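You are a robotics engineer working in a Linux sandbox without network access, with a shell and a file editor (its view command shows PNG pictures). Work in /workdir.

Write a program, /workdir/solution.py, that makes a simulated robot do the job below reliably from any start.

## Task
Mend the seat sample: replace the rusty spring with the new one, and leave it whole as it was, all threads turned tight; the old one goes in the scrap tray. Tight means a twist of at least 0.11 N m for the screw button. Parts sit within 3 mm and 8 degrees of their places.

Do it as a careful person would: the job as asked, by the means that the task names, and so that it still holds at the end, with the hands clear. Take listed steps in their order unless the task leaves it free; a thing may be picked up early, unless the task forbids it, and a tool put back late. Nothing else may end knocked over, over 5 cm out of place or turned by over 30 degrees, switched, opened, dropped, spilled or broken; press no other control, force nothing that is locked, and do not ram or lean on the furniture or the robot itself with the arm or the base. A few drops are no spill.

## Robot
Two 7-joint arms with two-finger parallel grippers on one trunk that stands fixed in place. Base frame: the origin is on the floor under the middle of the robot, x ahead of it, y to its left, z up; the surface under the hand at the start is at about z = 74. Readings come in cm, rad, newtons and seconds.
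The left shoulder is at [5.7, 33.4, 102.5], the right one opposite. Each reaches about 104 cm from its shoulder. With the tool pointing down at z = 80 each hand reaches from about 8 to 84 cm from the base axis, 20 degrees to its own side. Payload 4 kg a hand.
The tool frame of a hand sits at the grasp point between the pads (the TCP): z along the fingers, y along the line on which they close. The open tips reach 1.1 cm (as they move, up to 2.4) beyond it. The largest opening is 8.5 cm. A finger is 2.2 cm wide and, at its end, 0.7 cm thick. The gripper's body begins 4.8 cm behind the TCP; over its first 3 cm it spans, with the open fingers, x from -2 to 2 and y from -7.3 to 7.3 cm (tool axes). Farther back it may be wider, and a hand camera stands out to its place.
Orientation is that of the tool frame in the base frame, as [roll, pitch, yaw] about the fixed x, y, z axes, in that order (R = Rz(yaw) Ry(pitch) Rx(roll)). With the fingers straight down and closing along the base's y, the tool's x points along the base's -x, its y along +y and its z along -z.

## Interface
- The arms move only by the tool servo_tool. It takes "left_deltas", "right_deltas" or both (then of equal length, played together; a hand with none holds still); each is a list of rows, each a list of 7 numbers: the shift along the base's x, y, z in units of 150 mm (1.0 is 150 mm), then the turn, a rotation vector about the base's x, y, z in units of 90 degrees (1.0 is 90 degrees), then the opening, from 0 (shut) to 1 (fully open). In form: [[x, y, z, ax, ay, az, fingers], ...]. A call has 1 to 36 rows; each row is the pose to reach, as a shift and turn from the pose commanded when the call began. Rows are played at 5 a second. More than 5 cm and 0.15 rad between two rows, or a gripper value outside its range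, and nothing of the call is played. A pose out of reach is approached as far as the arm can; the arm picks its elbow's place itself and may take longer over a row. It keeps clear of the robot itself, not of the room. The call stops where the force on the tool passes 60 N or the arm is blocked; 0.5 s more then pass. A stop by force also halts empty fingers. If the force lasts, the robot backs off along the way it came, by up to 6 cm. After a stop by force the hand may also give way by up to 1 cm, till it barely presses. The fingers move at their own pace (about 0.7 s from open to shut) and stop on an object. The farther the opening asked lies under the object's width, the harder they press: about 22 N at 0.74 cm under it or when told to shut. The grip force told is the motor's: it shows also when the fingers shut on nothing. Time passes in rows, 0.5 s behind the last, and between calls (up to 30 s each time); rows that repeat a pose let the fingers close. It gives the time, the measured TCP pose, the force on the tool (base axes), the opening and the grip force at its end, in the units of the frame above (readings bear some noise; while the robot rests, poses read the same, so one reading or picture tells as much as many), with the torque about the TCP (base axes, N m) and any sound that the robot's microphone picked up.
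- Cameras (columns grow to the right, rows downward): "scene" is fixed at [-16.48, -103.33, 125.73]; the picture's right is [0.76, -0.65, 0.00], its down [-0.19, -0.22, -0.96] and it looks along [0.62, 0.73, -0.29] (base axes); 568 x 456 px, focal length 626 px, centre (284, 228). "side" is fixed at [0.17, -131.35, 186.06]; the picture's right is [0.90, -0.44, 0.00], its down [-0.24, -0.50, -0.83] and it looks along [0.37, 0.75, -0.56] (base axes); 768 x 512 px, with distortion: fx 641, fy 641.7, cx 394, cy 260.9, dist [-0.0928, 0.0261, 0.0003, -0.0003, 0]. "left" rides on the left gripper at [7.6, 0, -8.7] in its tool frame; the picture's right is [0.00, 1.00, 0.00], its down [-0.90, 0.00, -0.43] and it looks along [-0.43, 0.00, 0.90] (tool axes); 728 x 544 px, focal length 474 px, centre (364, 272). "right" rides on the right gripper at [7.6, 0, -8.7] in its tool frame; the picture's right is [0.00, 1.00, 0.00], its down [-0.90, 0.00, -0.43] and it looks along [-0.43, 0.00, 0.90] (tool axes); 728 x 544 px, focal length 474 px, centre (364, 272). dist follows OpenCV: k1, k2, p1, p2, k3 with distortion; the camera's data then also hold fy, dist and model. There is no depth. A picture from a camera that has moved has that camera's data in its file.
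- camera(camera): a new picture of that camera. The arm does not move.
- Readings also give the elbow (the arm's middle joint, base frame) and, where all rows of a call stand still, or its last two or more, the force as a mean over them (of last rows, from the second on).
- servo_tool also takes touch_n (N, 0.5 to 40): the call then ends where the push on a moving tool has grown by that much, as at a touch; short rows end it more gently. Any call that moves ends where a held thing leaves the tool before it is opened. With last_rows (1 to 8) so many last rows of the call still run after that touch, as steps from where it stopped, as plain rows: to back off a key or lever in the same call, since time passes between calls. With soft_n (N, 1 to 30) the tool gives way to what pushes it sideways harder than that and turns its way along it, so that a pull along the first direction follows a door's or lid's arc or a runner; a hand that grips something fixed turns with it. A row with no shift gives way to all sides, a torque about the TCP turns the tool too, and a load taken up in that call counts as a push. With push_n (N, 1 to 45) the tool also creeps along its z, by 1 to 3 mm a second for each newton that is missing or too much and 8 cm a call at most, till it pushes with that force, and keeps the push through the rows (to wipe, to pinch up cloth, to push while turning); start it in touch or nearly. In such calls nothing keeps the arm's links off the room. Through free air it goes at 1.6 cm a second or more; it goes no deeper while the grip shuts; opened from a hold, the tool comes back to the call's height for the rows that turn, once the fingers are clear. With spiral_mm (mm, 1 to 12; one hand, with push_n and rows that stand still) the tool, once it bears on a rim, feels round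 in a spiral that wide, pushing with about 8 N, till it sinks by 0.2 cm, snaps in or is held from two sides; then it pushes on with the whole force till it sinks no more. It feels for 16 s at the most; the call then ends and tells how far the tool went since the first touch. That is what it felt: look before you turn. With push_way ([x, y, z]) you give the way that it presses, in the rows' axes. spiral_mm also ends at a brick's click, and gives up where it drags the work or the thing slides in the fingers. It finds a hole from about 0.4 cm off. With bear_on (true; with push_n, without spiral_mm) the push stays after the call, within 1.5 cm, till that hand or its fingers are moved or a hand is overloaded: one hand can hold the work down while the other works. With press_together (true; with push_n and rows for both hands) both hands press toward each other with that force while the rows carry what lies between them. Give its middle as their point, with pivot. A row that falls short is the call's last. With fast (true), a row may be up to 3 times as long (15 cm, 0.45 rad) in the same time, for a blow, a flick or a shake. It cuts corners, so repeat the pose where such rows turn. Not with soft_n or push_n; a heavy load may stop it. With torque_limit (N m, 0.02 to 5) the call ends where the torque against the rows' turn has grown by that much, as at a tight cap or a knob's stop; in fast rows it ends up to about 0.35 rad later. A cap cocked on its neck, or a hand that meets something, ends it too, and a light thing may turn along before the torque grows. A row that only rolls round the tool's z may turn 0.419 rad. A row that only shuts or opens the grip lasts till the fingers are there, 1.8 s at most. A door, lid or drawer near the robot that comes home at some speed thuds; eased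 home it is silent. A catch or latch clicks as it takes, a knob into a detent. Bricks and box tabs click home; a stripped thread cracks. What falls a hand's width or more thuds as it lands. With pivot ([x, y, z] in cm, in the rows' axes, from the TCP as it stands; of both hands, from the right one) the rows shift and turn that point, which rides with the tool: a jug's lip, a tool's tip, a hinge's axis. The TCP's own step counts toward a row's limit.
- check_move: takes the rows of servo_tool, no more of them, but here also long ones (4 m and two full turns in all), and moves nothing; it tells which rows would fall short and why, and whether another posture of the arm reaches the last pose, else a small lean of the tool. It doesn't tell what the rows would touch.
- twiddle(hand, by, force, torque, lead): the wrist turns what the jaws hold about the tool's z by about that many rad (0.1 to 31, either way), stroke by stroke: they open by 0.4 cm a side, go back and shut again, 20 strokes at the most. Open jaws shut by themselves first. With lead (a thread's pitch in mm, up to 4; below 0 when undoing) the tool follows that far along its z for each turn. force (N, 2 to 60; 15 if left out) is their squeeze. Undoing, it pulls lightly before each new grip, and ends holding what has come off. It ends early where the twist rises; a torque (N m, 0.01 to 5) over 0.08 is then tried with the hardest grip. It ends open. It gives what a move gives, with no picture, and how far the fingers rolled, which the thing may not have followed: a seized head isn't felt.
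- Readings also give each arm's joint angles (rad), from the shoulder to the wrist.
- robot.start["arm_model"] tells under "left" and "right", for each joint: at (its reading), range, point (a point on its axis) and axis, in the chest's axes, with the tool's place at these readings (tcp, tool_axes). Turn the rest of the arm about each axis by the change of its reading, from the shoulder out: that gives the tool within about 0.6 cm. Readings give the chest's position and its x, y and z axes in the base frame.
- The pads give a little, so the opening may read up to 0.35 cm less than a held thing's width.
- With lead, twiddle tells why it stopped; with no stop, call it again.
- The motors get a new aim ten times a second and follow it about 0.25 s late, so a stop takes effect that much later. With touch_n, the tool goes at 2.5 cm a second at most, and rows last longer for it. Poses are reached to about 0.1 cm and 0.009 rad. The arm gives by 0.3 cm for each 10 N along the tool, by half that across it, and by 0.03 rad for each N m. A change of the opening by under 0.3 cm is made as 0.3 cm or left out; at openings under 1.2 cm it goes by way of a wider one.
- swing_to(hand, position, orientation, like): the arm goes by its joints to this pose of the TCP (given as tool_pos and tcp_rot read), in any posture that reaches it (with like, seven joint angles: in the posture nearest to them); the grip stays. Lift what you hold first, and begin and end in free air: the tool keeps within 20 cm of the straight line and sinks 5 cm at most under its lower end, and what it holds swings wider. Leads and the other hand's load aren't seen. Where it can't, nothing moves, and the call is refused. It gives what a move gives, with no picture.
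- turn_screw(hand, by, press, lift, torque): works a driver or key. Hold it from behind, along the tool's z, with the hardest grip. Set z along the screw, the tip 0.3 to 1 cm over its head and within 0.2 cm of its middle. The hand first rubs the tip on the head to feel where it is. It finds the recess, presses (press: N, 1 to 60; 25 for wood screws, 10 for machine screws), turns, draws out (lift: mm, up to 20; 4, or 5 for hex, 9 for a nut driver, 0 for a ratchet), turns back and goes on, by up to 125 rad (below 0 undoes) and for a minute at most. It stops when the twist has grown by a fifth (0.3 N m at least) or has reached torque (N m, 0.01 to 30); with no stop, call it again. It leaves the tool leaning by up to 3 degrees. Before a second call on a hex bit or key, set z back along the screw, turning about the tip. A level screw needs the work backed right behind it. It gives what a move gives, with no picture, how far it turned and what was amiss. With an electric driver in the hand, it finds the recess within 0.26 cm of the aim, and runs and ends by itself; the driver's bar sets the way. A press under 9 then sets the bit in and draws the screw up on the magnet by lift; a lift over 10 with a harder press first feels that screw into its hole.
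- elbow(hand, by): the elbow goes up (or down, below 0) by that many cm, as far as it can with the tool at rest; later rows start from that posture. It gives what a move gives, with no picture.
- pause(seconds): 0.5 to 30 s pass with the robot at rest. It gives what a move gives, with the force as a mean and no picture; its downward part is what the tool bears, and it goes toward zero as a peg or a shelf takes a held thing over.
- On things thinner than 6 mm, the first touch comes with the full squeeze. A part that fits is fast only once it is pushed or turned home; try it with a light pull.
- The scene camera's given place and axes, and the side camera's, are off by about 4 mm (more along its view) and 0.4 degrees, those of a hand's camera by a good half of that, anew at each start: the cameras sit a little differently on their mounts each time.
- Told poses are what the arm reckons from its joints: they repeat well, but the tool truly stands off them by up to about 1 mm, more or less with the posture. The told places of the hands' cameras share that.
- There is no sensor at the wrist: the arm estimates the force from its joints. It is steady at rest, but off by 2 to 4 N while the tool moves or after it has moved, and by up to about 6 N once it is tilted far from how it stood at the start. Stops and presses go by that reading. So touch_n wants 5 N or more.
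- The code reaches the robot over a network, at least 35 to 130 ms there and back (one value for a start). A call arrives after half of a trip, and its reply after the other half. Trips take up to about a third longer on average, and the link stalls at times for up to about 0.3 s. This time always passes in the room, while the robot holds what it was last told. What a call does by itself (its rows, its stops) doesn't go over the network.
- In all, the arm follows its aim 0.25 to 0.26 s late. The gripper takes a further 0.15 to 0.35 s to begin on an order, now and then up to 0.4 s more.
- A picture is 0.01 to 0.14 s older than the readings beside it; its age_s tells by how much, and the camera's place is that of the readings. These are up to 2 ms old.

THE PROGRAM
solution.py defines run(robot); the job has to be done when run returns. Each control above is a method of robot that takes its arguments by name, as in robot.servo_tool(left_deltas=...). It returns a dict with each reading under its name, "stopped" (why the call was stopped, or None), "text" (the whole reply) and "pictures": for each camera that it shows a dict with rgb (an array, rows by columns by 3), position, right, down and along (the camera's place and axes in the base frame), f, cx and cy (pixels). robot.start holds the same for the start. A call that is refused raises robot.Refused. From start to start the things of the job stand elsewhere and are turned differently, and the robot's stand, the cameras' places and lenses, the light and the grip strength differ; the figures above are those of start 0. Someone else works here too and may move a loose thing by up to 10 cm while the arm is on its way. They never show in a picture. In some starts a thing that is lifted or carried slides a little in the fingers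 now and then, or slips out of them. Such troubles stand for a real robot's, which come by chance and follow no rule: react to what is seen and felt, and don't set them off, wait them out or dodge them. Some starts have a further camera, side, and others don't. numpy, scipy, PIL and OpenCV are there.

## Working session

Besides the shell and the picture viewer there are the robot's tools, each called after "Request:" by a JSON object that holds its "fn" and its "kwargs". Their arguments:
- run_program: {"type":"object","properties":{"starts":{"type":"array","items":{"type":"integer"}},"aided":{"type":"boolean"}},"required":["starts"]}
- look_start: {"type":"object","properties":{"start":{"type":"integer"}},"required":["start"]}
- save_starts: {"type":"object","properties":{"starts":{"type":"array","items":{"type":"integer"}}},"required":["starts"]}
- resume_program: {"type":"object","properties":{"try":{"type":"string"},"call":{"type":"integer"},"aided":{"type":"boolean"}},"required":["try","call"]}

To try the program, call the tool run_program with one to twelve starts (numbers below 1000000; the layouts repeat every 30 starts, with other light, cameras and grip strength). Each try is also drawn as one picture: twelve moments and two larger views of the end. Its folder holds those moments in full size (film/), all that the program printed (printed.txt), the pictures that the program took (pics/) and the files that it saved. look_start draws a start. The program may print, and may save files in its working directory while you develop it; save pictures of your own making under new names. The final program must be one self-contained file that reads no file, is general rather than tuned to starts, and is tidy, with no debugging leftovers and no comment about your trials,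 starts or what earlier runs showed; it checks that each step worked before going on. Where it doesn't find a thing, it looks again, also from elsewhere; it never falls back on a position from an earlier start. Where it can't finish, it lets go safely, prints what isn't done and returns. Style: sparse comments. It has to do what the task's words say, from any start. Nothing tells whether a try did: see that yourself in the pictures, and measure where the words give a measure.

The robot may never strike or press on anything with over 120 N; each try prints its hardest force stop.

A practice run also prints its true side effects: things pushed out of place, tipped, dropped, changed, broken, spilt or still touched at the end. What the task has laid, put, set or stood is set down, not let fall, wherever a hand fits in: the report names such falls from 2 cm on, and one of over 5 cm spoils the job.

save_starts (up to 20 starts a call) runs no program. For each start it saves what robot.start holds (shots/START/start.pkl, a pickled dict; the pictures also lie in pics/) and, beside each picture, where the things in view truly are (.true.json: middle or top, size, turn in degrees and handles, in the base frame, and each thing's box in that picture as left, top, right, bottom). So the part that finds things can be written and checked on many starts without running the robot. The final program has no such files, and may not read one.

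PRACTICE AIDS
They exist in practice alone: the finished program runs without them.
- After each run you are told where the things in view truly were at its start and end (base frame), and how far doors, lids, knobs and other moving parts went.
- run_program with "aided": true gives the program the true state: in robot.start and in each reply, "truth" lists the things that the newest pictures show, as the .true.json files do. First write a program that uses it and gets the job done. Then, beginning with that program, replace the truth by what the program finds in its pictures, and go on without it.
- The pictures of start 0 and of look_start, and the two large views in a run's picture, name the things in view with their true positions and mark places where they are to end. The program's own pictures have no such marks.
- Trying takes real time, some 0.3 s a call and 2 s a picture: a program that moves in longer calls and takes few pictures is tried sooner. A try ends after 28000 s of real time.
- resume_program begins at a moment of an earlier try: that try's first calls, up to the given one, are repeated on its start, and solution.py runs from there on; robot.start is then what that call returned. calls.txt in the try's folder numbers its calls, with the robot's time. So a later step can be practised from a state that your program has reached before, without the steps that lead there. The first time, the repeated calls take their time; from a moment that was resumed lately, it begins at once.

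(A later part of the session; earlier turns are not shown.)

```bash
cd /workdir && cat src/f_job.py
```

```text
CRUISE, PEEK, STRIDE, TRIES = 25.5, 10.0, 0.9, 8
SHOVES = [(6, 0), (9, 0), (12, 0), (0, 4), (0, -4)]
RESTS = {"left": (35, -1, 8), "right": (32, -14, 8)}
PAST_SHOULDER = ROD_SHOULDER - 0.45
THREADING = [ROD_TOP - 0.5, ROD_SHOULDER + 0.15, PAST_SHOULDER, PAST_SHOULDER - 0.5]
# Sizes and row counts of the wiggles to try in turn while a pad slides on the rods.
WIGGLES = [(0.05, 12), (0.08, 18), (0.12, 30), (0.2, 36)]
SHOULDER_WIGGLES = [(0.1, 36), (0.12, 36), (0.14, 36), (0.1, 36)]
# Places to look from: arm, shift from the sample along the base's x and y, height over the table, heading.
LOOKOUTS = [(0, -4, 14, 33, 1.57), (0, -15, -4, 36, 1.57), (0, -16, 20, 36, 2.6), (0, -3, 22, 31, -1.57),
            (1, -16, -24, 36, -2.6), (1, -6, -18, 32, -1.57)]


def wiggle(count, clock=itertools.count()):
    """Steps from 0 to 1, each with a small shift that over time covers the cube from -1 to 1."""
    for t in ramp(count):
        yield t, min(1.0, 8 * t, 8 * (1 - t)) * np.sin(next(clock) * np.array([0.43, 1.26, 0.77]))


def circling(pose, drop, radius, count):
    """Poses that sink while they circle, to find a way past an edge."""
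    return [pose + (*min(1.0, 6 * (1 - t)) * radius * np.array([np.cos(k), np.sin(k)]), -drop * t)
            for k, t in enumerate(ramp(count))]


def hole_heights(pose):
    return pose(box((ROD_AT, -ROD_AT), (0,), (0,)))[:, 2]


def stages(start, end):
    return list(np.linspace(start, end, 1 + int(np.ceil(abs(end - start) / STRIDE)))[1:])


class Job:
    def __init__(self, robot):
        readings = dict(robot.start)
        self.table = Table()
        self.arms = self.left, self.right = [Arm(robot, name, readings, self.table) for name in ("left", "right")]
        self.troubles = (Setback, robot.Refused, ValueError, cv2.error)
        self.pads = [Pad("felt pad", "dark grey", 12.2, 1.2), Pad("firm foam pad", "blue", 13.4, 1.8),
                     Pad("soft foam pad", "pink", 15.2, 1.6), Pad("cover pad", "yellow", 16.8, 1.8, 0.56)]
        self.buttons = [Button("right button", -1), Button("left button", 1)]
        self.rusty, self.spring = RustySpring("rusty spring", "rust"), Spring("new spring", "grey")
        self.tray = Tray()
        self.parts = self.pads + self.buttons + [self.rusty, self.spring, self.tray]
        self.fitted = self.pads + self.buttons + [self.rusty]
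        self.sample, self.slot, self.stack = None, None, None

    def steps(self):
        steps = [("look the job over", self.survey, ())]
        steps += [(f"take off the {part.name}", self.remove_button, (part,)) for part in self.buttons]
        steps += [(f"take off the {part.name}", self.remove_pad, (part,)) for part in self.pads[::-1]]
        steps += [("scrap the rusty spring", self.scrap_rusty, ()), ("fit the new spring", self.fit_spring, ())]
        steps += [(f"put back the {part.name}", self.fit_pad, (part,)) for part in self.pads]
        steps += [(f"screw on the {part.name}", self.fit_button, (part,)) for part in self.buttons[::-1]]
        return steps

    def work(self):
        steps = self.steps()
        while steps and self.persist(*steps[0]):
            steps.pop(0)
        self.withdraw()
        if steps:
            print("Not done:", "; ".join(title for title, _, _ in steps))

    def persist(self, title, step, arguments):
        for attempt in range(TRIES):
            try:
                self.gather()
                if attempt and self.stack:
                    self.inspect()
                step(*arguments)
                return True
            except self.troubles as trouble:
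                print(f"Trying to {title}: {trouble}")
        return False

    def withdraw(self):
        for arm in self.arms:
            for step in (self.free_hand, self.rest):
                try:
                    step(arm)
                except self.troubles as trouble:
                    print(f"Withdrawing: {trouble}")

    # Getting about

    def height(self, over_table):
        return self.table.top + over_table

    def travel(self, arm, goal):
        for other in self.arms:
            if other is not arm:
                self.rest(other)
        arm.travel(goal, self.height(CRUISE + 4 * bool(arm.load and arm.awkward)))

    def rest(self, arm):
        place = arm.shoulder + RESTS[arm.name]
        if np.linalg.norm(arm.pose.p - place) > 3:
            heading = np.clip(arm.heading, -2.6, 2.6)
            arm.travel(pointing_down(place, heading), self.height(CRUISE))

    # Looking

    def calibrate(self, arm):
        arm.fingers(FULLY_OPEN)
        arm.unwind()
        arm.mind_elbow(inward=0.3)
        for shift in (-3 * UP, (-5, 0, 6), (0, 4 * arm.side, 0)):
            correction = find_mount(arm.look())
            if correction:
                arm.mount = correction * arm.mount
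                return arm.look()
            arm.reach(arm.pose + shift)
        raise Setback(f"the {arm.name} camera does not show the fingers clearly")

    def look_from(self, arm, place, heading):
        self.travel(arm, pointing_down(arm.drawn_in(place), heading))
        if not arm.load:
            arm.fingers(FULLY_OPEN)
        view = arm.look()
        self.table.carve(view)
        return view

    def look_at(self, point, heading):
        """Looks at the point with the camera toward the heading, or from the near side if that is too far."""
        place = np.r_[point[:2] + 6 * np.array([np.cos(heading), np.sin(heading)]), self.height(33)]
        arm = self.left if self.left.slack(place) > -2 else self.nearest_arm(place)
        if arm.slack(place) < -6 and np.cos(heading - arm.bearing(place)) > 0.7:
            return self.look_at(point, heading + np.pi)
        return self.look_from(arm, place, heading)

    def lookouts(self):
        centre = self.sample.p if self.sample else np.array([60.0, 10.0])
        for k, x, y, z, heading in LOOKOUTS:
            yield self.look_from(self.arms[k], np.r_[centre[:2] + (x, y), self.height(z)], heading)

    def taken(self, views, part, pose):
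        """Whether these views show a look-alike that is accounted for at this pose."""
        others = []
        if part is self.spring:
            others = [self.sample((x, 0, SLAT_TOP)) + part.middle for x in SLOTS if x != self.slot]
        elif part in self.buttons:
            others = [button.pose(button.middle) for button in self.buttons if button.pose and button is not part]
        return any(all(sight_gap(view, pose(part.middle), other) < 2 for view in views) for other in others)

    def recognise(self, views, part, levels=(0.0,), sink=HELD):
        """Finds the part where it was thought to be or else anywhere at these levels over the table."""
        def starts():
            if part.pose:
                yield part.pose
            for level in levels:
                yield from likely_places(views, part, [self.height(level)])

        best = None
        for start in starts():
            heading = part.pose.heading if part.pose else np.pi / 2
            if isinstance(part, Round):
                start = upright(start.p, heading)
            elif np.cos(start.heading - heading) < 0:
                start = start * upright((0, 0, 0), np.pi)
            found = part.fit_resting(views, start, sink)
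            if found.sure > (best.sure if best else part.least_match) and found.seen > 0.4 \
                    and not self.taken(views, part, found.pose):
                best = found
                if best.sure > 0.8:
                    break
        if best:
            part.pose = best.pose
        return best is not None

    def search(self, part, levels=(0.0,), sink=HELD):
        if not any(self.recognise([view], part, levels, sink) for view in self.lookouts()):
            raise Setback(f"the {part.name} is nowhere to be seen")

    def top_pad(self):
        return ([None] + [pad for pad in self.pads if pad in self.fitted])[-1]

    def seat(self, part):
        if part in self.pads:
            return self.sample + part.level * UP
        if part in self.buttons:
            return self.sample * Pose((part.end * ROD_AT, 0, COVER_TOP))
        return None if self.slot is None else self.sample * Pose((self.slot, 0, SLAT_TOP))

    def place_sample(self, pose):
        self.sample = upright(np.r_[pose.p[:2], self.table.top], pose.heading)
        for part in self.fitted:
            part.pose = self.seat(part)

    def search_top(self, pad, sink):
        try:
            self.search(pad, (pad.level,), sink)
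        except Setback:
            if not any(button in self.fitted for button in self.buttons):
                pad.lose(pad.pose)
            raise

    def hangs(self, view, pad):
        """Whether the pad is stuck on the rods above its seat; if so, its pose is noted."""
        if any(button in self.fitted for button in self.buttons):
            return False
        best = Fit(None)
        for level in np.arange(pad.level, ROD_TOP + 1, 1.5):
            found = pad.fit_resting([view], self.sample + level * UP, sink=0.7, pitch=0.06)
            best = max(best, found, key=lambda f: f.sure)
            if best.sure > 0.8:
                break
        if best.sure > 0.6 and hole_heights(best.pose).max() > self.height(pad.level + 0.6):
            pad.pose = best.pose
            return True
        return False

    def inspect(self, sink=HELD):
        """Looks along the sample from above and finds it anew, by its rods if they are bare."""
        pad = self.top_pad()
        for _ in range(3):
            before = self.sample
            self.travel(self.left, before * pointing_down((6.5, 0, 31.5), 0.0))
            view = self.left.look()
            if pad:
                if not (self.hangs(view, pad) or self.recognise([view], pad, (pad.level,), sink)):
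                    self.search_top(pad, sink)
                outline = pad.pose
            else:
                blocks = fit([view], before, block_model, (1, 1, 0.05, HELD, HELD, 0.05, HELD), (30, 15, 8, 4, 3))
                if blocks.match < 0.4:
                    raise Setback("the edge blocks are not where they were")
                outline = blocks.pose
            self.place_sample(outline)
            if np.linalg.norm(self.sample.p - before.p) < 1.5:
                break
        if not any(button in self.fitted for button in self.buttons):
            self.sight_rods()
        if pad:
            pad.pose = outline
        return view

    def sight_rods(self):
        """Places the sample by a close look at each of its bare rods."""
        arm, feet = self.left, []
        arm.fingers(max(arm.opening, self.pads[0].wide))
        for end in (1, -1):
            tool = self.sample * pointing_down((end * (ROD_AT - 4.2), 0, ROD_TOP + 1.4), 0.0)
            arm.reach(Pose(arm.drawn_in(tool.p), tool.R))
            feet.append(find_rod(arm.look(), self.sample((end * ROD_AT, 0, 0)), self.pads[-1] in self.fitted))
        self.place_sample(upright(feet[0], np.arctan2(*(feet[0] - feet[1])[1::-1])) * Pose((-ROD_AT, 0, 0)))

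    def survey(self):
        views = [self.calibrate(arm) for arm in self.arms]
        cover = self.pads[-1]
        if not self.recognise(views, cover, (cover.level,), sink=0.5):
            self.search(cover, (cover.level,), sink=0.5)
        self.table.top = cover.pose.p[2] - cover.level
        self.place_sample(cover.pose)
        views.append(self.inspect(sink=0.5))
        self.table.top = cover.pose.p[2] - cover.level
        self.place_sample(cover.pose)
        for view in views:
            self.table.carve(view)
        for part in (self.spring, self.tray):
            if not any(self.recognise([view], part) for view in views):
                self.search(part)
        for points in (self.sample(BOARD), self.spring.pose(self.spring.solid), self.tray.pose(self.tray.solid)):
            self.table.forget(points)
        self.feel_table()
        self.stack = self.free_spot(self.left, cover, self.sample.p)

    def feel_table(self):
        """Touches a bare spot with the shut fingers, till two touches agree on the table's height."""
        arm, felt = self.left, np.inf
        spot = self.free_spot(arm, self.buttons[1], self.sample.p)
        arm.fingers(0.0)
        self.travel(arm, spot * pointing_down((0, 0, finger_reach(0) + 2.0), 0.0))
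        for _ in range(6):
            arm.go(spot * pointing_down((0, 0, finger_reach(0) - 1.5), 0.0), step=0.15, touch_n=6)
            before, felt = felt, arm.pose.p[2] - finger_reach(0)
            arm.reach(arm.pose + 0.8 * UP)
            if abs(felt - before) < 0.12:
                break
        arm.reach(arm.pose + 5 * UP)
        arm.fingers(FULLY_OPEN)
        if abs(felt - before) > 0.12 or abs(felt - self.table.top) > 1.2:
            raise Setback("the table was not felt where it was seen")
        for part in self.parts:
            part.pose = part.pose and part.pose + (felt - self.table.top) * UP
        self.table.top = felt
        self.place_sample(self.sample)

    # Planning

    def room(self, *without, reserved=()):
        fixed = [BOARD, SLAT] + BLOCKS + [ROD + (x, 0, 0) for x in (ROD_AT, -ROD_AT)]
        fixed += [self.spring.solid + (x, 0, SLAT_TOP) for x in SLOTS if x != self.slot]
        solids = [(self.sample, solid) for solid in fixed] + [(self.tray.pose, wall) for wall in self.tray.walls]
        solids += [(part.pose, part.solid) for part in self.parts if part.pose and part not in (*without, self.tray)]
        return self.table.room([(pose.heading, pose(solid)) for pose, solid in solids + list(reserved)])

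    def free_spot(self, arm, part, near, reserved=(), release=None, wish=None):
        """A place on the table, close to near, with room for the part and for this arm's hand at the release;
        if it can be had, also for the hand that takes it again and for this one at the wished grip."""
        def space(user, tool):
            usable = user.reaches(tool + places) & (user.slack(places + 1.7 * PEEK * UP) > 0)
            return usable * np.minimum(room.around(places[:, None] + tool(hand_points(part.wide))).min(1), 2.5)

        room = self.room(part, reserved=reserved)
        places = CELLS[::2, ::2][room.to_clutter[::2, ::2] > 2]
        places = np.c_[places, np.full(len(places), self.table.top)]
        if part in self.pads:
            headings = self.sample.heading - np.radians(np.arange(-15, 106, 15))
            rim = box(np.linspace(-14.8, 14.8, 15), (-2.75, 2.75), (0,))
        else:
            headings, rim = np.radians(np.arange(-150, 181, 30)), lathe([(0, part.solid[:, 0].max())], 12)
        best, best_score = None, -np.inf
        for heading in headings:
            laid = upright((0, 0, 0), heading)
            gap = room.on_table(places[:, None] + laid(rim)).min(1)
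            again = space(self.arm_for(part), laid * pointing_down(part.grip, 0.0))
            hand = space(arm, laid * release) if release else again
            both = np.minimum(hand, again)
            wished = space(arm, laid * wish) if wish else both
< truncated lines 324-517 >
...nise(views, other, (before.p[2] - self.table.top,))
                if np.linalg.norm(other.pose.p - before.p) > 15:
                    other.pose = before
        if self.seat(part) and part.sits_at(self.seat(part)):
            self.fitted.append(part)
            self.place_sample(self.sample)
        else:
            part.awry = True
            if part is self.rusty and self.recognise(views, self.tray) and self.tray.holds(part):
                part.awry = fall > 3 and self.best_grip(self.left, part, part.pose) is not None

    def put_right(self, part):
        for arm in sorted(self.arms, key=lambda arm: arm is not self.arm_for(part)):
            tool = self.best_grip(arm, part, part.pose)
            if tool:
                part.failed_grips.append((arm, tool))
                self.grasp(arm, part, tool)
                self.lift(arm)
                part.failed_grips.clear()
                return self.park(arm)
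        shoves = list(self.shoves(part)) if part in self.pads else []
        if not shoves:
            part.failed_grips.clear()
            raise Setback(f"the {part.name} lies where no hand can take it")
        self.shove(part, *max(shoves, key=lambda shove: shove[0])[1:])

    def shoves(self, pad):
        """Scored ways to shove a pad, so that an end comes free of what it lies beside.
        At need it may push the job's small parts along, but nothing else."""
        room, cleared, points = self.room(pad), self.room(pad, self.spring, *self.buttons), hand_points(0.0)
        frame = upright(np.r_[pad.pose(pad.middle)[:2], pad.foot(pad.pose) + 1.3], pad.pose.heading)
        for end, (along, across) in itertools.product((1, -1), SHOVES):
            shifts = np.outer(np.linspace(0, 1, 31), frame.R @ (end * along, across, 0))
            path = frame((15.5 * end, 0, 0) if along else (13.3 * end, 0.8 * across, 0)) + shifts
            if cleared.around(path[:-5]).min() < 0:
                continue
            there = pad.pose + shifts[-1]
            freed = sum(any(self.best_grip(arm, pad, there, space) for arm in self.arms) for space in (room, cleared))
            worth = (4 * freed + 2 * min(*room.around(path[8:]), 1.5) - 0.45 * along - abs(across)
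                     + 0.3 * np.linalg.norm(there.p - self.sample.p))
            for arm, (tool, presses, cost) in itertools.product(self.arms, pad.touches(pad.pose, end)):
                if (along or presses) and arm.reaches(tool + shifts).all() and not pad.has_balked(arm, tool):
                    ease = min(room.ease(tool(points) + shift) for shift in shifts[::15])
                    if ease > -np.inf:
                        yield worth + ease - cost, arm, tool, presses, shifts[-1]

    def shove(self, pad, arm, tool, presses, shift):
        pad.failed_grips.append((arm, tool))
        pad.lose(pad.pose + shift)
        arm.fingers(0.0)
        self.travel(arm, tool + 4 * UP)
        if presses:
            arm.go(tool + -1.5 * UP, step=0.2, touch_n=5)
            arm.play([(t * shift, np.zeros(3)) for t in ramp(24)], push_n=9, push_way=[0, 0, -1])
        elif arm.insist(tool, step=0.3, touch_n=8):
            arm.insist(tool + 1.1 * shift, step=0.5, touch_n=8)
        arm.reach(arm.pose + 4 * UP)

    # Buttons

    def beside_rod(self, button):
        return self.sample * pointing_down((button.end * ROD_AT, 4.0, CRUISE), -np.pi / 2)

    def sight_rod(self, view, button):
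        """Where the button's rod stands, as this camera sees it."""
        cover = self.pads[-1]
        found = cover.fit_resting([view], cover.pose)
        if found.sure < 0.5:
            raise Setback("the sample is not where it was")
        return upright(np.r_[found.pose.p[:2], self.table.top], found.pose.heading)((button.end * ROD_AT, 0, 0))

    def on_thread(self, button, rod, heading):
        foot = rod + (COVER_TOP + PITCH * np.clip(THREAD_TURNS - button.turns, 0, THREAD_TURNS)) * UP
        button.pose = upright(foot, heading)
        return pointing_down(foot + button.grip, heading)

    def regrip(self, arm, button, rod, way):
        """Lets go of the button, rolls back for a full stroke the given way and takes it again."""
        arm.let_go(button.wide)
        arm.twist(arm.bearing(rod) - way * WRIST_RANGE - arm.heading)
        tool = self.on_thread(button, rod, arm.heading)
        arm.go(tool)
        arm.take(button, tool)

    def unscrew(self, arm, button):
        self.travel(arm, self.beside_rod(button))
        rod = self.sight_rod(arm.look(), button)
        tool = self.on_thread(button, rod, arm.bearing(rod) - WRIST_RANGE)
        arm.fingers(button.wide)
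        self.travel(arm, tool + 2.5 * UP)
        arm.reach(tool, step=0.5, touch_n=GUARD)
        for _ in range(12):
            self.regrip(arm, button, rod, 1)
            turns = np.clip(button.turns, 0, WRIST_RANGE / np.pi)
            arm.twist(2 * WRIST_RANGE, PITCH * turns)
            button.turns -= turns
            if not arm.tug():
                button.turns = 0.0
                return self.lift(arm)
        arm.let_go(button.wide)
        raise Setback(f"the {button.name} does not come off")

    def remove_button(self, button):
        if button in self.fitted:
            arm = self.arm_for(button)
            self.unscrew(arm, button)
            self.park(arm)

    def start_thread(self, arm, button):
        """Sets the button on its rod and turns it till the thread holds. Returns the rod."""
        for attempt in range(4):
            self.travel(arm, self.beside_rod(button))
            view = arm.check_hold()
            if arm.hold.tilt > 0.04 or abs(arm.hold.p[0]) > 0.2:
                raise Setback(f"the {button.name} has shifted in the fingers")
            rod = find_rod(view, self.sight_rod(view, button), covered=True)
            seat = upright(rod + (COVER_TOP + PITCH * THREAD_TURNS) * UP, arm.heading)
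            arm.reach(arm.tool_for(seat + 1.2 * UP))
            arm.reach(arm.tool_for(seat + 0.4 * UP))
            arm.follow([arm.tool_for(pose) for pose in circling(seat + 0.3 * UP, 0.45, 0.05 * (attempt + 1), 12)])
            if attempt:
                arm.twist(arm.bearing(rod) + WRIST_RANGE - arm.heading)
            angle = arm.bearing(rod) - WRIST_RANGE - arm.heading
            arm.twist(angle, PITCH * angle / (2 * np.pi))
            arm.shift(0.12 * UP)
            if arm.tug():
                button.turns = -angle / (2 * np.pi)
                return rod
        raise Setback(f"the {button.name} does not take the thread")

    def fit_button(self, button):
        arm = self.arm_for(button)
        if button in self.fitted:
            self.unscrew(arm, button)
        else:
            self.fetch(arm, button)
        rod = self.start_thread(arm, button)
        self.fitted.append(button)
        for _ in range(12):
            self.regrip(arm, button, rod, -1)
            before, sink = arm.heading, PITCH * np.clip(THREAD_TURNS - button.turns, 0, WRIST_RANGE / np.pi)
            ran_on = arm.twist(-2 * WRIST_RANGE, -sink, torque_limit=0.4)
            button.turns += (before - arm.heading) / (2 * np.pi)
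            if button.turns > THREAD_TURNS + (0.8 if ran_on else -0.5):
                break
        button.turns = THREAD_TURNS
        arm.let_go(button.wide)
        arm.twist(arm.bearing(rod) + arm.side * 1.5 - arm.heading)
        arm.go(self.on_thread(button, rod, arm.heading))
        tight = any(arm.call("twiddle", hand=arm.name, by=6.0, force=25, torque=0.45, lead=1.0)["stopped"]
                    for _ in range(3))
        arm.opening = arm.width
        arm.fingers(button.wide + 0.5)
        arm.rise(self.height(CRUISE))
        self.place_sample(self.sample)
        if not tight:
            raise Setback(f"the {button.name} does not come tight")

    # Pads

    def on_rods(self, ends, shift=(0, 0), sway=0.0):
        """The pose of a pad whose holes are on the rods at these heights over the table."""
        near, far = ends
        return self.sample * upright((*shift, (near + far) / 2), sway) * pitched((far - near) / (2 * ROD_AT))

    def held_ends(self):
        return hole_heights(self.left.pose * self.left.hold) - self.table.top

    def ease(self, level, size, count):
        """Brings the held pad level and onto the line of the rods at this height, wiggling it on the way."""
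        arm, start = self.left, self.held_ends()
        arm.follow([arm.tool_for(self.on_rods(start + t * (level - start), (size * x, size * y), 0.04 * size * sway))
                    for t, (x, y, sway) in wiggle(count)], touch_n=GUARD)
        arm.check_hold()
        return self.held_ends()

    def slide(self, levels, way):
        """Takes the held pad up or down the rods level by level. Where an end lags, it goes back to that end."""
        arm, pad = self.left, self.left.load
        for level in levels:
            narrows = way < 0 and level == PAST_SHOULDER
            for size, count in SHOULDER_WIGGLES if narrows else WIGGLES:
                lag = max(way * (level - self.ease(level, size, count)))
                if lag < (0.27 if narrows else 0.45):
                    break
                self.ease(max(level - way * lag + 0.1 * narrows, pad.level + 0.1), 0.05, 8)
                slip = way * (arm.hold(pad.middle)[2] - (pad.grip - pad.middle)[2])
                if slip > (0.5 if way > 0 else 1.1) or arm.hold.tilt > 0.25:
                    raise Setback(f"the {pad.name} sticks on the rods and slips in the fingers")
            else:
                raise Setback(f"the {pad.name} sticks on the rods")

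    def draw_off(self):
        self.slide(stages(min(self.held_ends().min(), ROD_TOP + 0.6), ROD_TOP + 0.6), 1)
        self.lift(self.left)

    def back_out(self, pad):
        """Frees the hand of a pad that is on the rods: down to its seat, up and off, or else where it hangs."""
        arm = self.left
        try:
            if self.held_ends().max() < ROD_SHOULDER - 0.3:
                self.settle(arm, self.seat(pad))
            else:
                self.draw_off()
        finally:
            if arm.load in self.fitted:
                self.settle(arm, arm.pose * arm.hold)

    def grasp_on_rods(self, pad):
        pad.pose = self.on_rods(hole_heights(pad.pose) - self.table.top)
        self.grasp(self.left, pad, pad.pose * pointing_down(pad.grip, 0.0), trim=False)

    def remove_pad(self, pad):
        if pad in self.fitted:
            self.inspect()
            self.grasp_on_rods(pad)
            self.draw_off()
            self.park(self.left)

    def bring_over_rods(self, pad):
        arm = self.left
        self.fetch(arm, pad)
        self.travel(arm, arm.tool_for(self.sample + (ROD_TOP + 2.0) * UP))
        arm.check_hold()
        if arm.awkward:
            raise Setback(f"the {pad.name} has shifted in the fingers")
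        arm.reach(arm.tool_for(self.sample + (ROD_TOP + 0.6) * UP))
        arm.reach(arm.tool_for(self.sample + (ROD_TOP + 0.3) * UP))
        self.fitted.append(pad)

    def seated(self, pad):
        return pad in self.fitted and hole_heights(pad.pose).max() < self.height(pad.level + 0.3)

    def fit_pad(self, pad):
        if self.seated(pad):
            return
        if pad in self.fitted:
            self.grasp_on_rods(pad)
        else:
            self.bring_over_rods(pad)
        level = self.held_ends().max()
        threading = [stage for stage in THREADING if stage < level + 0.2]
        level = min([level] + threading)
        lowest = pad.level + self.left.tool_over(self.sample).p[2] - self.left.tool_for(self.sample).p[2]
        self.slide(threading + (stages(level, lowest + 0.3) if level > lowest + 0.6 else []), -1)
        self.settle(self.left, self.seat(pad))
        self.inspect()
        if not self.seated(pad):
            raise Setback(f"the {pad.name} has not gone all the way down")

    # Springs

    def find_rusty(self):
        view = self.inspect()
        tops = [self.sample(box((x - 1, x, x + 1), (-1, 0, 1), (SLAT_TOP + self.rusty.height,))) for x in SLOTS]
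        rust = sample(view.mask("rust"), view.project(np.array(tops))).mean(1)
        if rust.max() < 0.4:
            raise Setback("none of the springs looks rusty")
        self.slot = SLOTS[np.argmax(rust)]
        self.place_sample(self.sample)

    def place_in_tray(self, arm):
        """Looks at the tray, as it may have been moved, and chooses how to set the rusty spring in it."""
        stand, room = self.rusty.best_stand(arm.hold), self.room(self.rusty)
        for _ in range(3):
            before = self.tray.pose
            tools = [arm.tool_over(upright(before.p + self.tray.floor * UP, heading) * stand)
                     for heading in np.radians(np.arange(0, 360, 10))]
            tool = max(tools, key=lambda tool: (arm.reaches(tool), np.min(room.around((tool + 3 * UP)(hand_points(
                self.rusty.wide))), initial=2.5) - 0.2 * abs(arm.roll_to(tool))))
            peek = tool * Pose((-4, 0, -PEEK - 5))
            self.travel(arm, Pose(arm.drawn_in(peek.p), peek.R))
            if not self.recognise([arm.look()], self.tray):
                self.search(self.tray)
            if np.linalg.norm(self.tray.pose.p - before.p) < 2:
                break
        return tool * arm.hold + (self.tray.pose.p - before.p)

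    def scrap_rusty(self):
        if self.rusty in self.fitted:
            self.find_rusty()
            self.grasp(self.left, self.rusty, self.rusty.pose * pointing_down(self.rusty.grip, 0.0))
            self.lift(self.left)
            self.park(self.left)

    def put_on_peg(self, spring):
        arm, seat = self.left, self.seat(spring)
        self.fetch(arm, spring)
        for radius in (0.05, 0.15, 0.25, 0.35):
            self.travel(arm, arm.tool_for(seat + (spring.height + 1) * UP))
            arm.check_hold()
            if arm.hold.tilt > 0.1 or abs(arm.hold.p[0]) > 0.6:
                raise Setback("the new spring has shifted in the fingers")
            arm.reach(arm.tool_for(seat + (PEG_TOP - SLAT_TOP + 0.5) * UP), step=0.5, touch_n=GUARD)
            arm.follow([arm.tool_for(pose) for pose in circling(seat + 1.1 * UP, 0.5, radius, 14)], touch_n=GUARD)
            arm.go(arm.tool_for(seat + -0.1 * UP), step=0.15, touch_n=6)
            if (arm.pose * arm.hold).p[2] < seat.p[2] + 0.4:
                self.fitted.append(spring)
                return self.settle(arm, seat)
        raise Setback("the new spring does not go onto its peg")

    def fit_spring(self):
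        spring = self.spring
        if spring not in self.fitted:
            self.put_on_peg(spring)
        view, seat = self.inspect(), self.seat(spring)
        found = spring.fit_resting([view], seat)
        if found.match < 0.5 or np.linalg.norm(found.pose.p - seat.p) > 0.3:
            spring.lose(seat)
            raise Setback("the new spring is not on its peg")


def run(robot):
    Job(robot).work()
```

```bash
cd /workdir && sed -n 318,520p src/f_job.py
```

```text
            laid = upright((0, 0, 0), heading)
            gap = room.on_table(places[:, None] + laid(rim)).min(1)
            again = space(self.arm_for(part), laid * pointing_down(part.grip, 0.0))
            hand = space(arm, laid * release) if release else again
            both = np.minimum(hand, again)
            wished = space(arm, laid * wish) if wish else both
            score = (2 * np.sqrt(np.clip(gap, 0, 5)) + 0.75 * (both + wished) - 20 * (wished < 0.7) - 40 * (again < 0.7)
                     - 0.2 * abs(heading - arm.heading) - 0.04 * np.linalg.norm((places - near)[:, :2], axis=1))
            score[(gap < 0.7) | (hand < 0.7)] = -np.inf
            if len(score) and score.max() > best_score:
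                best, best_score = laid + places[np.argmax(score)], score.max()
        if best is None:
            raise Setback(f"there is no room to put the {part.name} down")
        return best

    def parking(self, arm):
        """Where the load can wait: a level pad on the one that goes back after it, anything else on the table."""
        part = arm.load
        stand = part.best_stand(arm.hold)
        release = arm.tool_over(stand)
        if part not in self.pads:
            next_grip, _ = min(part.grips(stand), key=lambda grip: grip[1])
            reserved = [(self.stack, self.pads[-1].solid * (1, 1.4, 4))] if self.rusty in self.fitted else []
            return self.free_spot(arm, part, arm.pose.p, reserved, release, next_grip) * stand
        later = [pad for pad in self.pads if pad.level > part.level and pad.pose and not pad.awry]
        if later and stand.tilt < 0.65:
            for heading in (0, np.pi):
                goal = later[0].pose * upright(later[0].height * UP, heading) * stand
                tool = arm.tool_over(goal)
                if arm.reaches(tool) and self.room(part).ease(tool(hand_points(part.wide))) > -5:
                    return goal
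        spot = self.free_spot(arm, part, self.sample.p, (), release)
        if not later:
            self.stack = spot
        return spot * stand

    def best_grip(self, arm, part, pose, room=None):
        """The tool pose to take the part with that leaves the hand the most room, if there is one.
        Only a part that lies awry is taken at a slant or off its middle."""
        room, best, best_score = room or self.room(part), None, -np.inf
        for tool, cost in part.grips(pose):
            points = np.r_[hand_points(part.wide), hand_points(part.across(pose, tool))]
            rise = shortfall(tool(points), part.foot(pose))
            tool = tool + rise * UP
            if (part.awry or cost < 0.1) and rise < 0.6 and arm.reaches(tool) and not part.has_balked(arm, tool):
                score = room.ease(tool(points)) - cost - 3 * rise - 0.2 * abs(arm.roll_to(tool))
                if score > best_score:
                    best, best_score = tool, score
        return best

    def nearest_arm(self, place):
        return max(self.arms, key=lambda arm: arm.slack(place))

    def arm_for(self, part):
        return self.nearest_arm(self.seat(part).p) if part in self.buttons else self.left

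    # Handling

    def locate(self, arm, part):
        """Looks at the part from close above, as it may have been moved. Returns the tool pose to take it with."""
        for _ in range(4):
            before, tool = part.pose, self.best_grip(arm, part, part.pose)
            if tool is None:
                break
            self.travel(arm, tool + upright((0, 0, 0), before.heading)(part.peek))
            if not self.recognise([arm.look()], part, {0.0, before.p[2] - self.table.top}):
                break
            if np.linalg.norm(part.pose.p - before.p) < 1.5:
                return part.pose * before.inverse() * tool
        part.lose(part.pose)
        raise Setback(f"the {part.name} is not where it was")

    def grasp(self, arm, part, tool, trim=True):
        grip = part.pose.inverse() * tool
        arm.fingers(part.wide)
        self.travel(arm, tool * Pose(-(part.height + 1.0 + 2 * part.awry) * UP))
        arm.reach(tool, step=0.5, touch_n=GUARD)
        if not part.awry:
            found = part.fit_between(arm.look())
            if found.match < 0.4 or np.linalg.norm((found.pose * grip).p - arm.pose.p) > 0.7:
                raise Setback(f"the {part.name} is not between the fingers")
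            if trim:
                part.pose = found.pose
                arm.go(part.pose * grip)
        arm.take(part, part.pose * grip)

    def fetch(self, arm, part):
        self.grasp(arm, part, self.locate(arm, part))
        self.lift(arm)

    def lift(self, arm):
        part = arm.load
        if part in self.fitted:
            self.fitted.remove(part)
        arm.reach(arm.aim + 2 * UP, step=0.5, touch_n=GUARD)

    def park(self, arm):
        if arm.load is self.rusty:
            self.set_down(arm, self.place_in_tray(arm), hover=3.5)
        else:
            self.set_down(arm, self.parking(arm))

    def set_down(self, arm, goal, hover=2.0):
        """Sets the load down and sees that it is there. What was held awkwardly is looked for anew."""
        part, awkward = arm.load, arm.awkward
        self.travel(arm, arm.tool_over(goal) + hover * UP)
        if not awkward:
            arm.see_hold()
        self.settle(arm, goal)
        arm.rise(arm.pose.p[2] + PEEK)
        if awkward:
            return part.lose(goal)
        if part in self.pads:
            arm.reach(goal * pointing_down(part.grip + part.peek, 0.0))
        if not self.recognise([arm.look()], part, ()) or np.linalg.norm(part.pose.p - goal.p) > 1.5:
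            part.lose(goal)
            raise Setback(f"the {part.name} is not where it was put")

    def settle(self, arm, pose):
        """Lowers the load until it rests at the pose, lets go and draws back."""
        part, tool = arm.load, arm.tool_over(pose)
        if arm.pose.p[2] > tool.p[2] + 0.6:
            arm.insist(tool + 0.4 * UP, step=0.5, touch_n=GUARD)
        arm.go(tool + -0.1 * UP, step=0.15, touch_n=6)
        arm.let_go(part.wide)
        part.pose, part.awry = pose, False
        arm.reach(arm.aim + (part.height + 1.0) * UP)

    # Recovering

    def free_hand(self, arm):
        if arm.load in self.fitted:
            if arm.load in self.pads:
                self.back_out(arm.load)
            else:
                self.settle(arm, arm.pose * arm.hold)
        if arm.load:
            try:
                self.park(arm)
            finally:
                self.give_up_load(arm)

    def give_up_load(self, arm):
        """Sets down what is still in the hand on any free spot, with the hand upright."""
        part = arm.load
        if part:
            stand = part.as_held(arm.hold)
            goal = self.free_spot(arm, part, arm.pose.p, (), arm.tool_over(stand)) * stand
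            self.set_down(arm, goal)
            part.lose(goal)

    def gather(self):
        """Finds whatever has got away and puts it where it can be taken again."""
        for arm in self.arms:
            self.free_hand(arm)
        for part in self.parts:
            if part.awry:
                part.lose(part.pose)
        for _ in range(TRIES):
            missing = [part for part in self.parts if part.astray and not self.hunt(part)]
            awry = [part for part in self.parts if part.awry]
            if not awry:
                break
            self.put_right(awry[-1])
        for part in missing + awry:
            raise Setback(f"the {part.name} has got away")

    def sighting(self, views, part, near, radius):
        """The part's likeliest pose around this one. One view gives a guess; two must leave little doubt."""
        sure, seen = (0.4, 0.4) if len(views) == 1 else (part.least_fallen, 0.4 if part in self.pads else 0.85)
        for found in fallen_fits(views, part, self.room(part), near, radius):
            if found.sure > sure and found.seen > seen and not self.taken(views, part, found.pose):
                return found.pose

    def hunt(self, part):
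        """Looks for the part where it got away and then all round, and from two open sides where it seems to lie."""
        if part in self.fitted:
            self.fitted.remove(part)
        views = itertools.chain([self.look_at(part.astray.p, self.sample.heading)], self.lookouts())
        for view, radius in zip(views, itertools.count(20, 8)):
            guess = self.sighting([view], part, part.astray, radius)
            if guess:
                point = guess(part.middle)
                x, y, _ = self.sample.inverse()(point)
                pair = [self.look_at(point, self.sample.heading + angle)
                        for angle in (np.pi * (x < -5), np.copysign(np.pi / 2, y))]
                pose = self.sighting(pair, part, guess, 12)
                if pose:
                    self.take_stock(pair, part, part.likeliest(pair[0], pose))
                    return True
        return False

    def take_stock(self, views, part, pose):
        """Notes how a part lies that has been found, and where the others are that it may have knocked."""
        fall = part.astray(part.middle)[2] - pose(part.middle)[2]
        part.pose, part.astray = pose + max(0.0, self.table.top - part.foot(pose)) * UP, None
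        for other in self.pads + self.buttons + [self.spring]:
            before = other.pose
            if before and other is not part and other not in self.fitted and not other.awry:
                self.recognise(views, other, (before.p[2] - self.table.top,))
                if np.linalg.norm(other.pose.p - before.p) > 15:
                    other.pose = before
        if self.seat(part) and part.sits_at(self.seat(part)):
```

```bash
cd /workdir && python3 - <<'E'
from PIL import Image, ImageDraw
names=[335,347,349,353,360,372,374,379,387,391,404,416,418,423,431,437,451,460,465,467,472,479,481,484,486,488,490,492,494,496,502,511,514,516,518,524]
W,H=364,272
import os
def sheet(ns,out,cols=4):
    rows=(len(ns)+cols-1)//cols
    im=Image.new('RGB',(W*cols,H*rows))
    for i,n in enumerate(ns):
        p=Image.open(f'runs/041_start163/pics/{n:03d}_left.png').resize((W,H))
        ImageDraw.Draw(p).text((4,4),str(n),fill=(255,0,0))
        im.paste(p,((i%cols)*W,(i//cols)*H))
    im.save(out)
sheet([340,347,349,351,353,360,367,370,379,387,397,404,411,414,423,431],'/tmp/s1.png')
sheet([445,451,460,463,465,467,472,479,496,502,511,514,516,518,524,532],'/tmp/s2.png')
E
```

```text
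(no output)
```

View /tmp/s1.png

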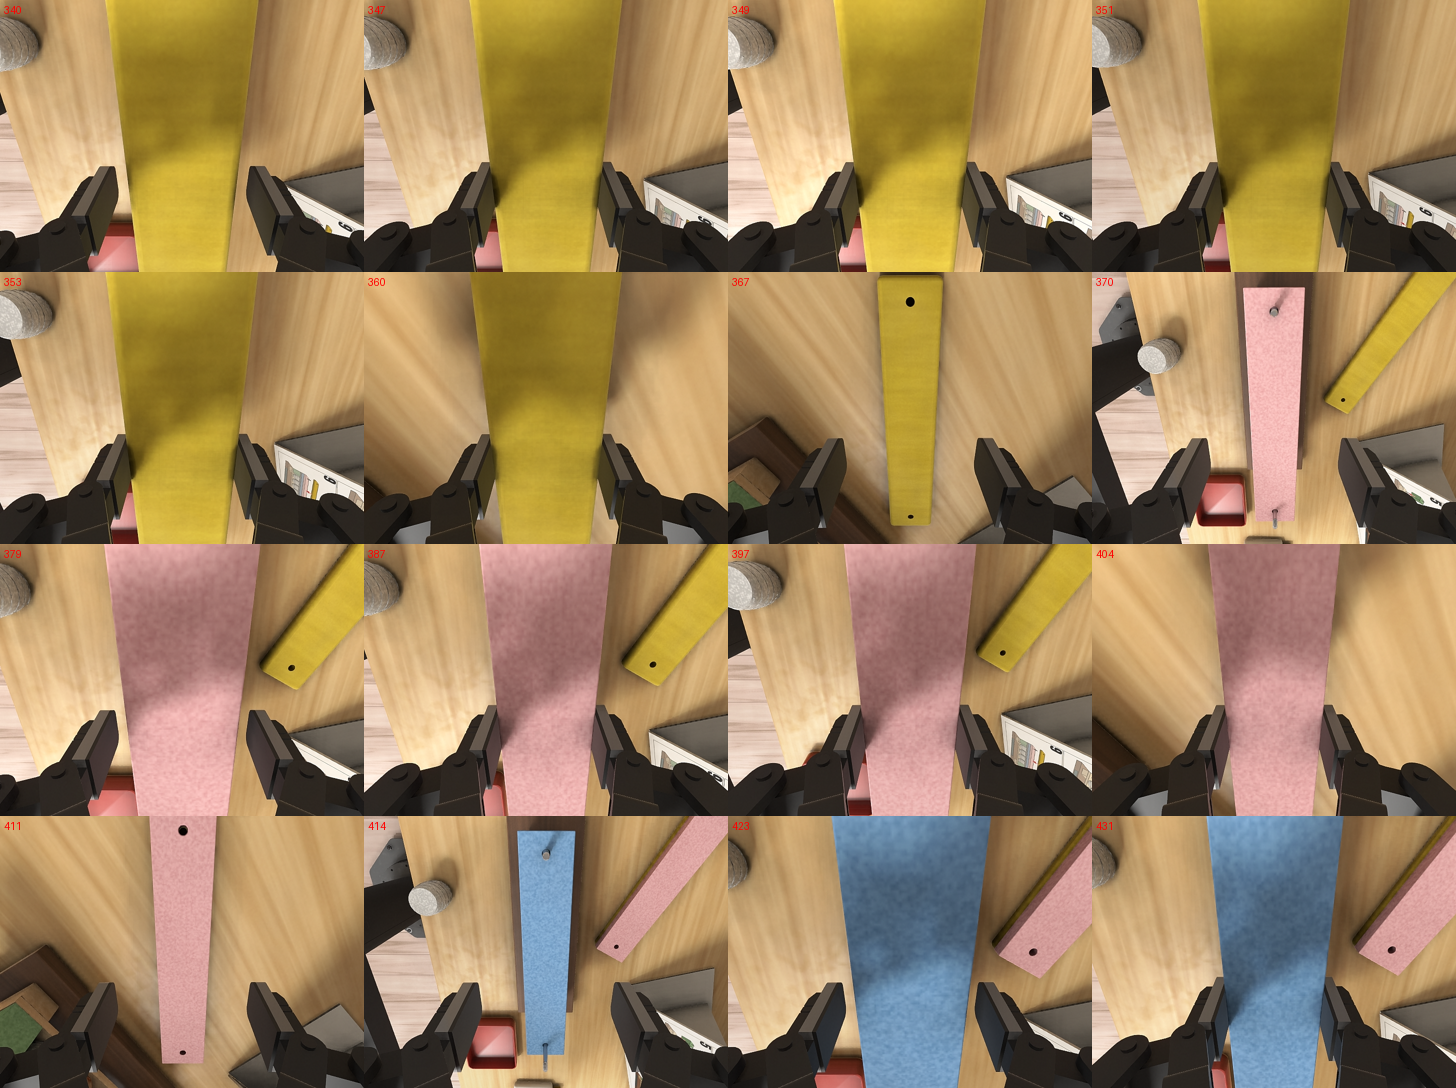

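View /tmp/s2.png

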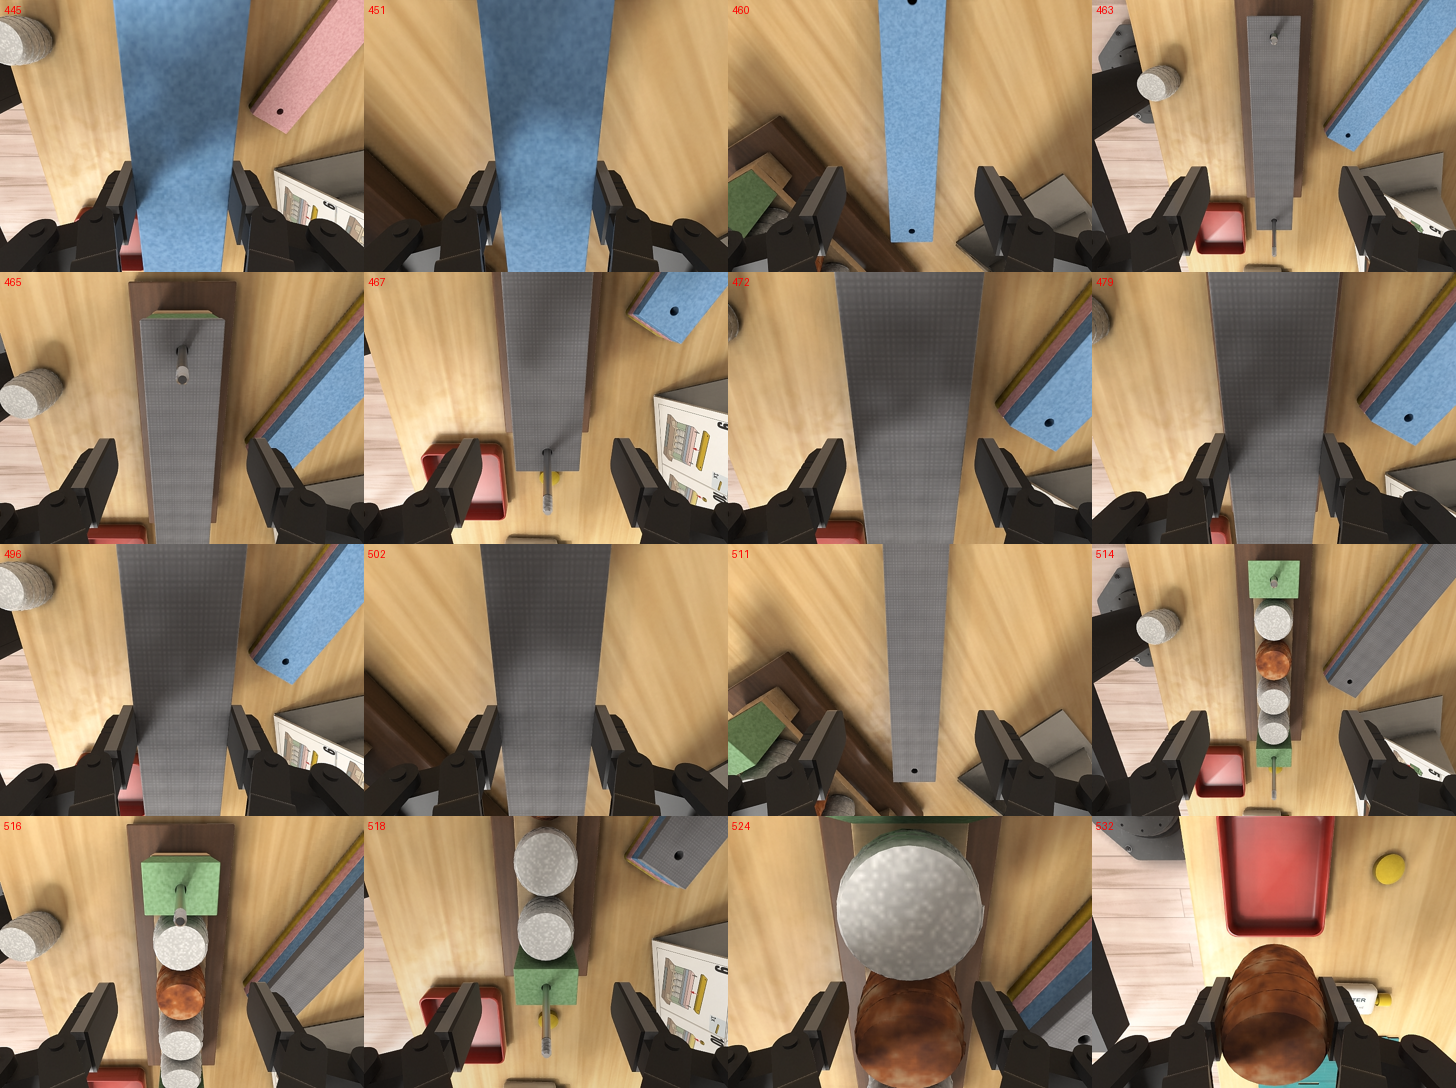

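```bash
cd /workdir && python3 - <<'E'
from PIL import Image, ImageDraw
W,H=364,272
def sheet(ns,out,cols=4):
    rows=(len(ns)+cols-1)//cols
    im=Image.new('RGB',(W*cols,H*rows))
    for i,n in enumerate(ns):
        p=Image.open(f'runs/041_start163/pics/{n:03d}_left.png').resize((W,H))
        ImageDraw.Draw(p).text((4,4),str(n),fill=(255,0,0))
        im.paste(p,((i%cols)*W,(i//cols)*H))
    im.save(out)
sheet([558,567,570,572,577,581,583,589,603,605,611,630,638,641,650,654],'/tmp/s1.png')
sheet([656,662,681,689,692,700,704,706,713,724,728,730,736,747,751,759],'/tmp/s2.png')
E
awk 'NR>=520' runs/041_start163/calls.txt | awk '{printf "%s:%s:%s ", $1,$2,substr($4,1,3)}'
```

```text
520:766.5:ser 521:766.6:cam 522:767.7:ser 523:770.1:ser 524:772.1:ser 525:772.2:cam 526:774.3:ser 527:776.1:ser 528:777.4:ser 529:777.4:cam 530:782.5:ser 531:782.6:cam 532:784.7:ser 533:786.8:ser 534:789.0:ser 535:791.2:ser 536:793.4:ser 537:793.5:cam 538:802.9:ser 539:807.9:ser 540:810.8:ser 541:811.6:ser 542:813.0:ser 543:818.2:ser 544:823.6:ser 545:824.6:ser 546:826.1:ser 547:826.9:ser 548:828.8:ser 549:830.4:ser 550:830.5:cam 551:836.1:ser 552:836.2:cam 553:838.8:ser 554:841.2:ser 555:843.6:ser 556:846.0:ser 557:847.4:ser 558:847.5:cam 559:855.7:ser 560:860.7:ser 561:863.8:ser 562:864.9:ser 563:866.0:ser 564:868.6:ser 565:870.0:ser 566:870.7:ser 567:871.5:ser 568:872.3:ser 569:873.1:ser 570:874.7:ser 571:875.9:ser 572:876.9:ser 573:878.0:ser 574:880.1:ser 575:881.7:ser 576:881.7:cam 577:883.2:ser 578:884.7:ser 579:885.9:ser 580:886.7:ser 581:887.9:ser 582:888.6:ser 583:890.1:ser 584:890.2:cam 585:891.4:ser 586:893.4:ser 587:893.5:cam 588:895.0:ser 589:895.1:cam 590:896.8:ser 591:896.9:cam 592:898.0:ser 593:901.1:ser 594:902.9:ser 595:903.0:cam 596:906.0:ser 597:907.7:ser 598:909.6:ser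 599:909.7:cam 600:914.7:ser 601:914.8:cam 602:916.9:ser 603:918.9:ser 604:921.1:ser 605:923.3:ser 606:925.5:ser 607:925.8:cam 608:933.1:ser 609:938.1:ser 610:941.1:ser 611:943.0:ser 612:944.8:ser 613:947.2:ser 614:948.6:ser 615:949.4:ser 616:950.1:ser 617:950.9:ser 618:951.8:ser 619:954.4:ser 620:955.4:ser 621:956.6:ser 622:957.4:ser 623:958.5:ser 624:959.7:ser 625:959.8:cam 626:961.3:ser 627:962.7:ser 628:963.9:ser 629:965.4:ser 630:966.6:ser 631:967.4:ser 632:968.8:ser 633:968.9:cam 634:971.0:ser 635:972.9:ser 636:972.9:cam 637:975.2:ser 638:975.2:cam 639:977.7:ser 640:977.8:cam 641:979.6:ser 642:982.0:ser 643:984.0:ser 644:984.1:cam 645:986.5:ser 646:988.2:ser 647:989.4:ser 648:989.5:cam 649:994.5:ser 650:994.6:cam 651:997.0:ser 652:999.4:ser 653:1001.6:ser 654:1003.8:ser 655:1005.6:ser 656:1005.7:cam 657:1017.6:ser 658:1021.5:ser 659:1021.6:cam 660:1027.1:ser 661:1027.2:cam 662:1029.5:ser 663:1031.7:ser 664:1033.9:ser 665:1036.1:ser 666:1038.1:ser 667:1038.2:cam 668:1049.7:ser 669:1053.6:ser 670:1053.8:cam 671:1059.2:ser 672:1059.2:cam 673:1061.6:ser 674:1063.9:ser 675:1066.2:ser 676:1068.4:ser 677:1070.2:ser 678:1070.3:cam 679:1081.9:ser 680:1085.7:ser 681:1085.8:cam 682:1090.8:ser 683:1090.9:cam 684:1093.2:ser 685:1095.4:ser 686:1097.6:ser 687:1099.8:ser 688:1101.6:ser 689:1101.7:cam 690:1113.3:ser 691:1117.1:ser 692:1117.2:cam 693:1122.2:ser 694:1122.3:cam 695:1124.8:ser 696:1127.0:ser 697:1129.4:ser 698:1131.6:ser 699:1133.6:ser 700:1133.7:cam 701:1142.9:ser 
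```

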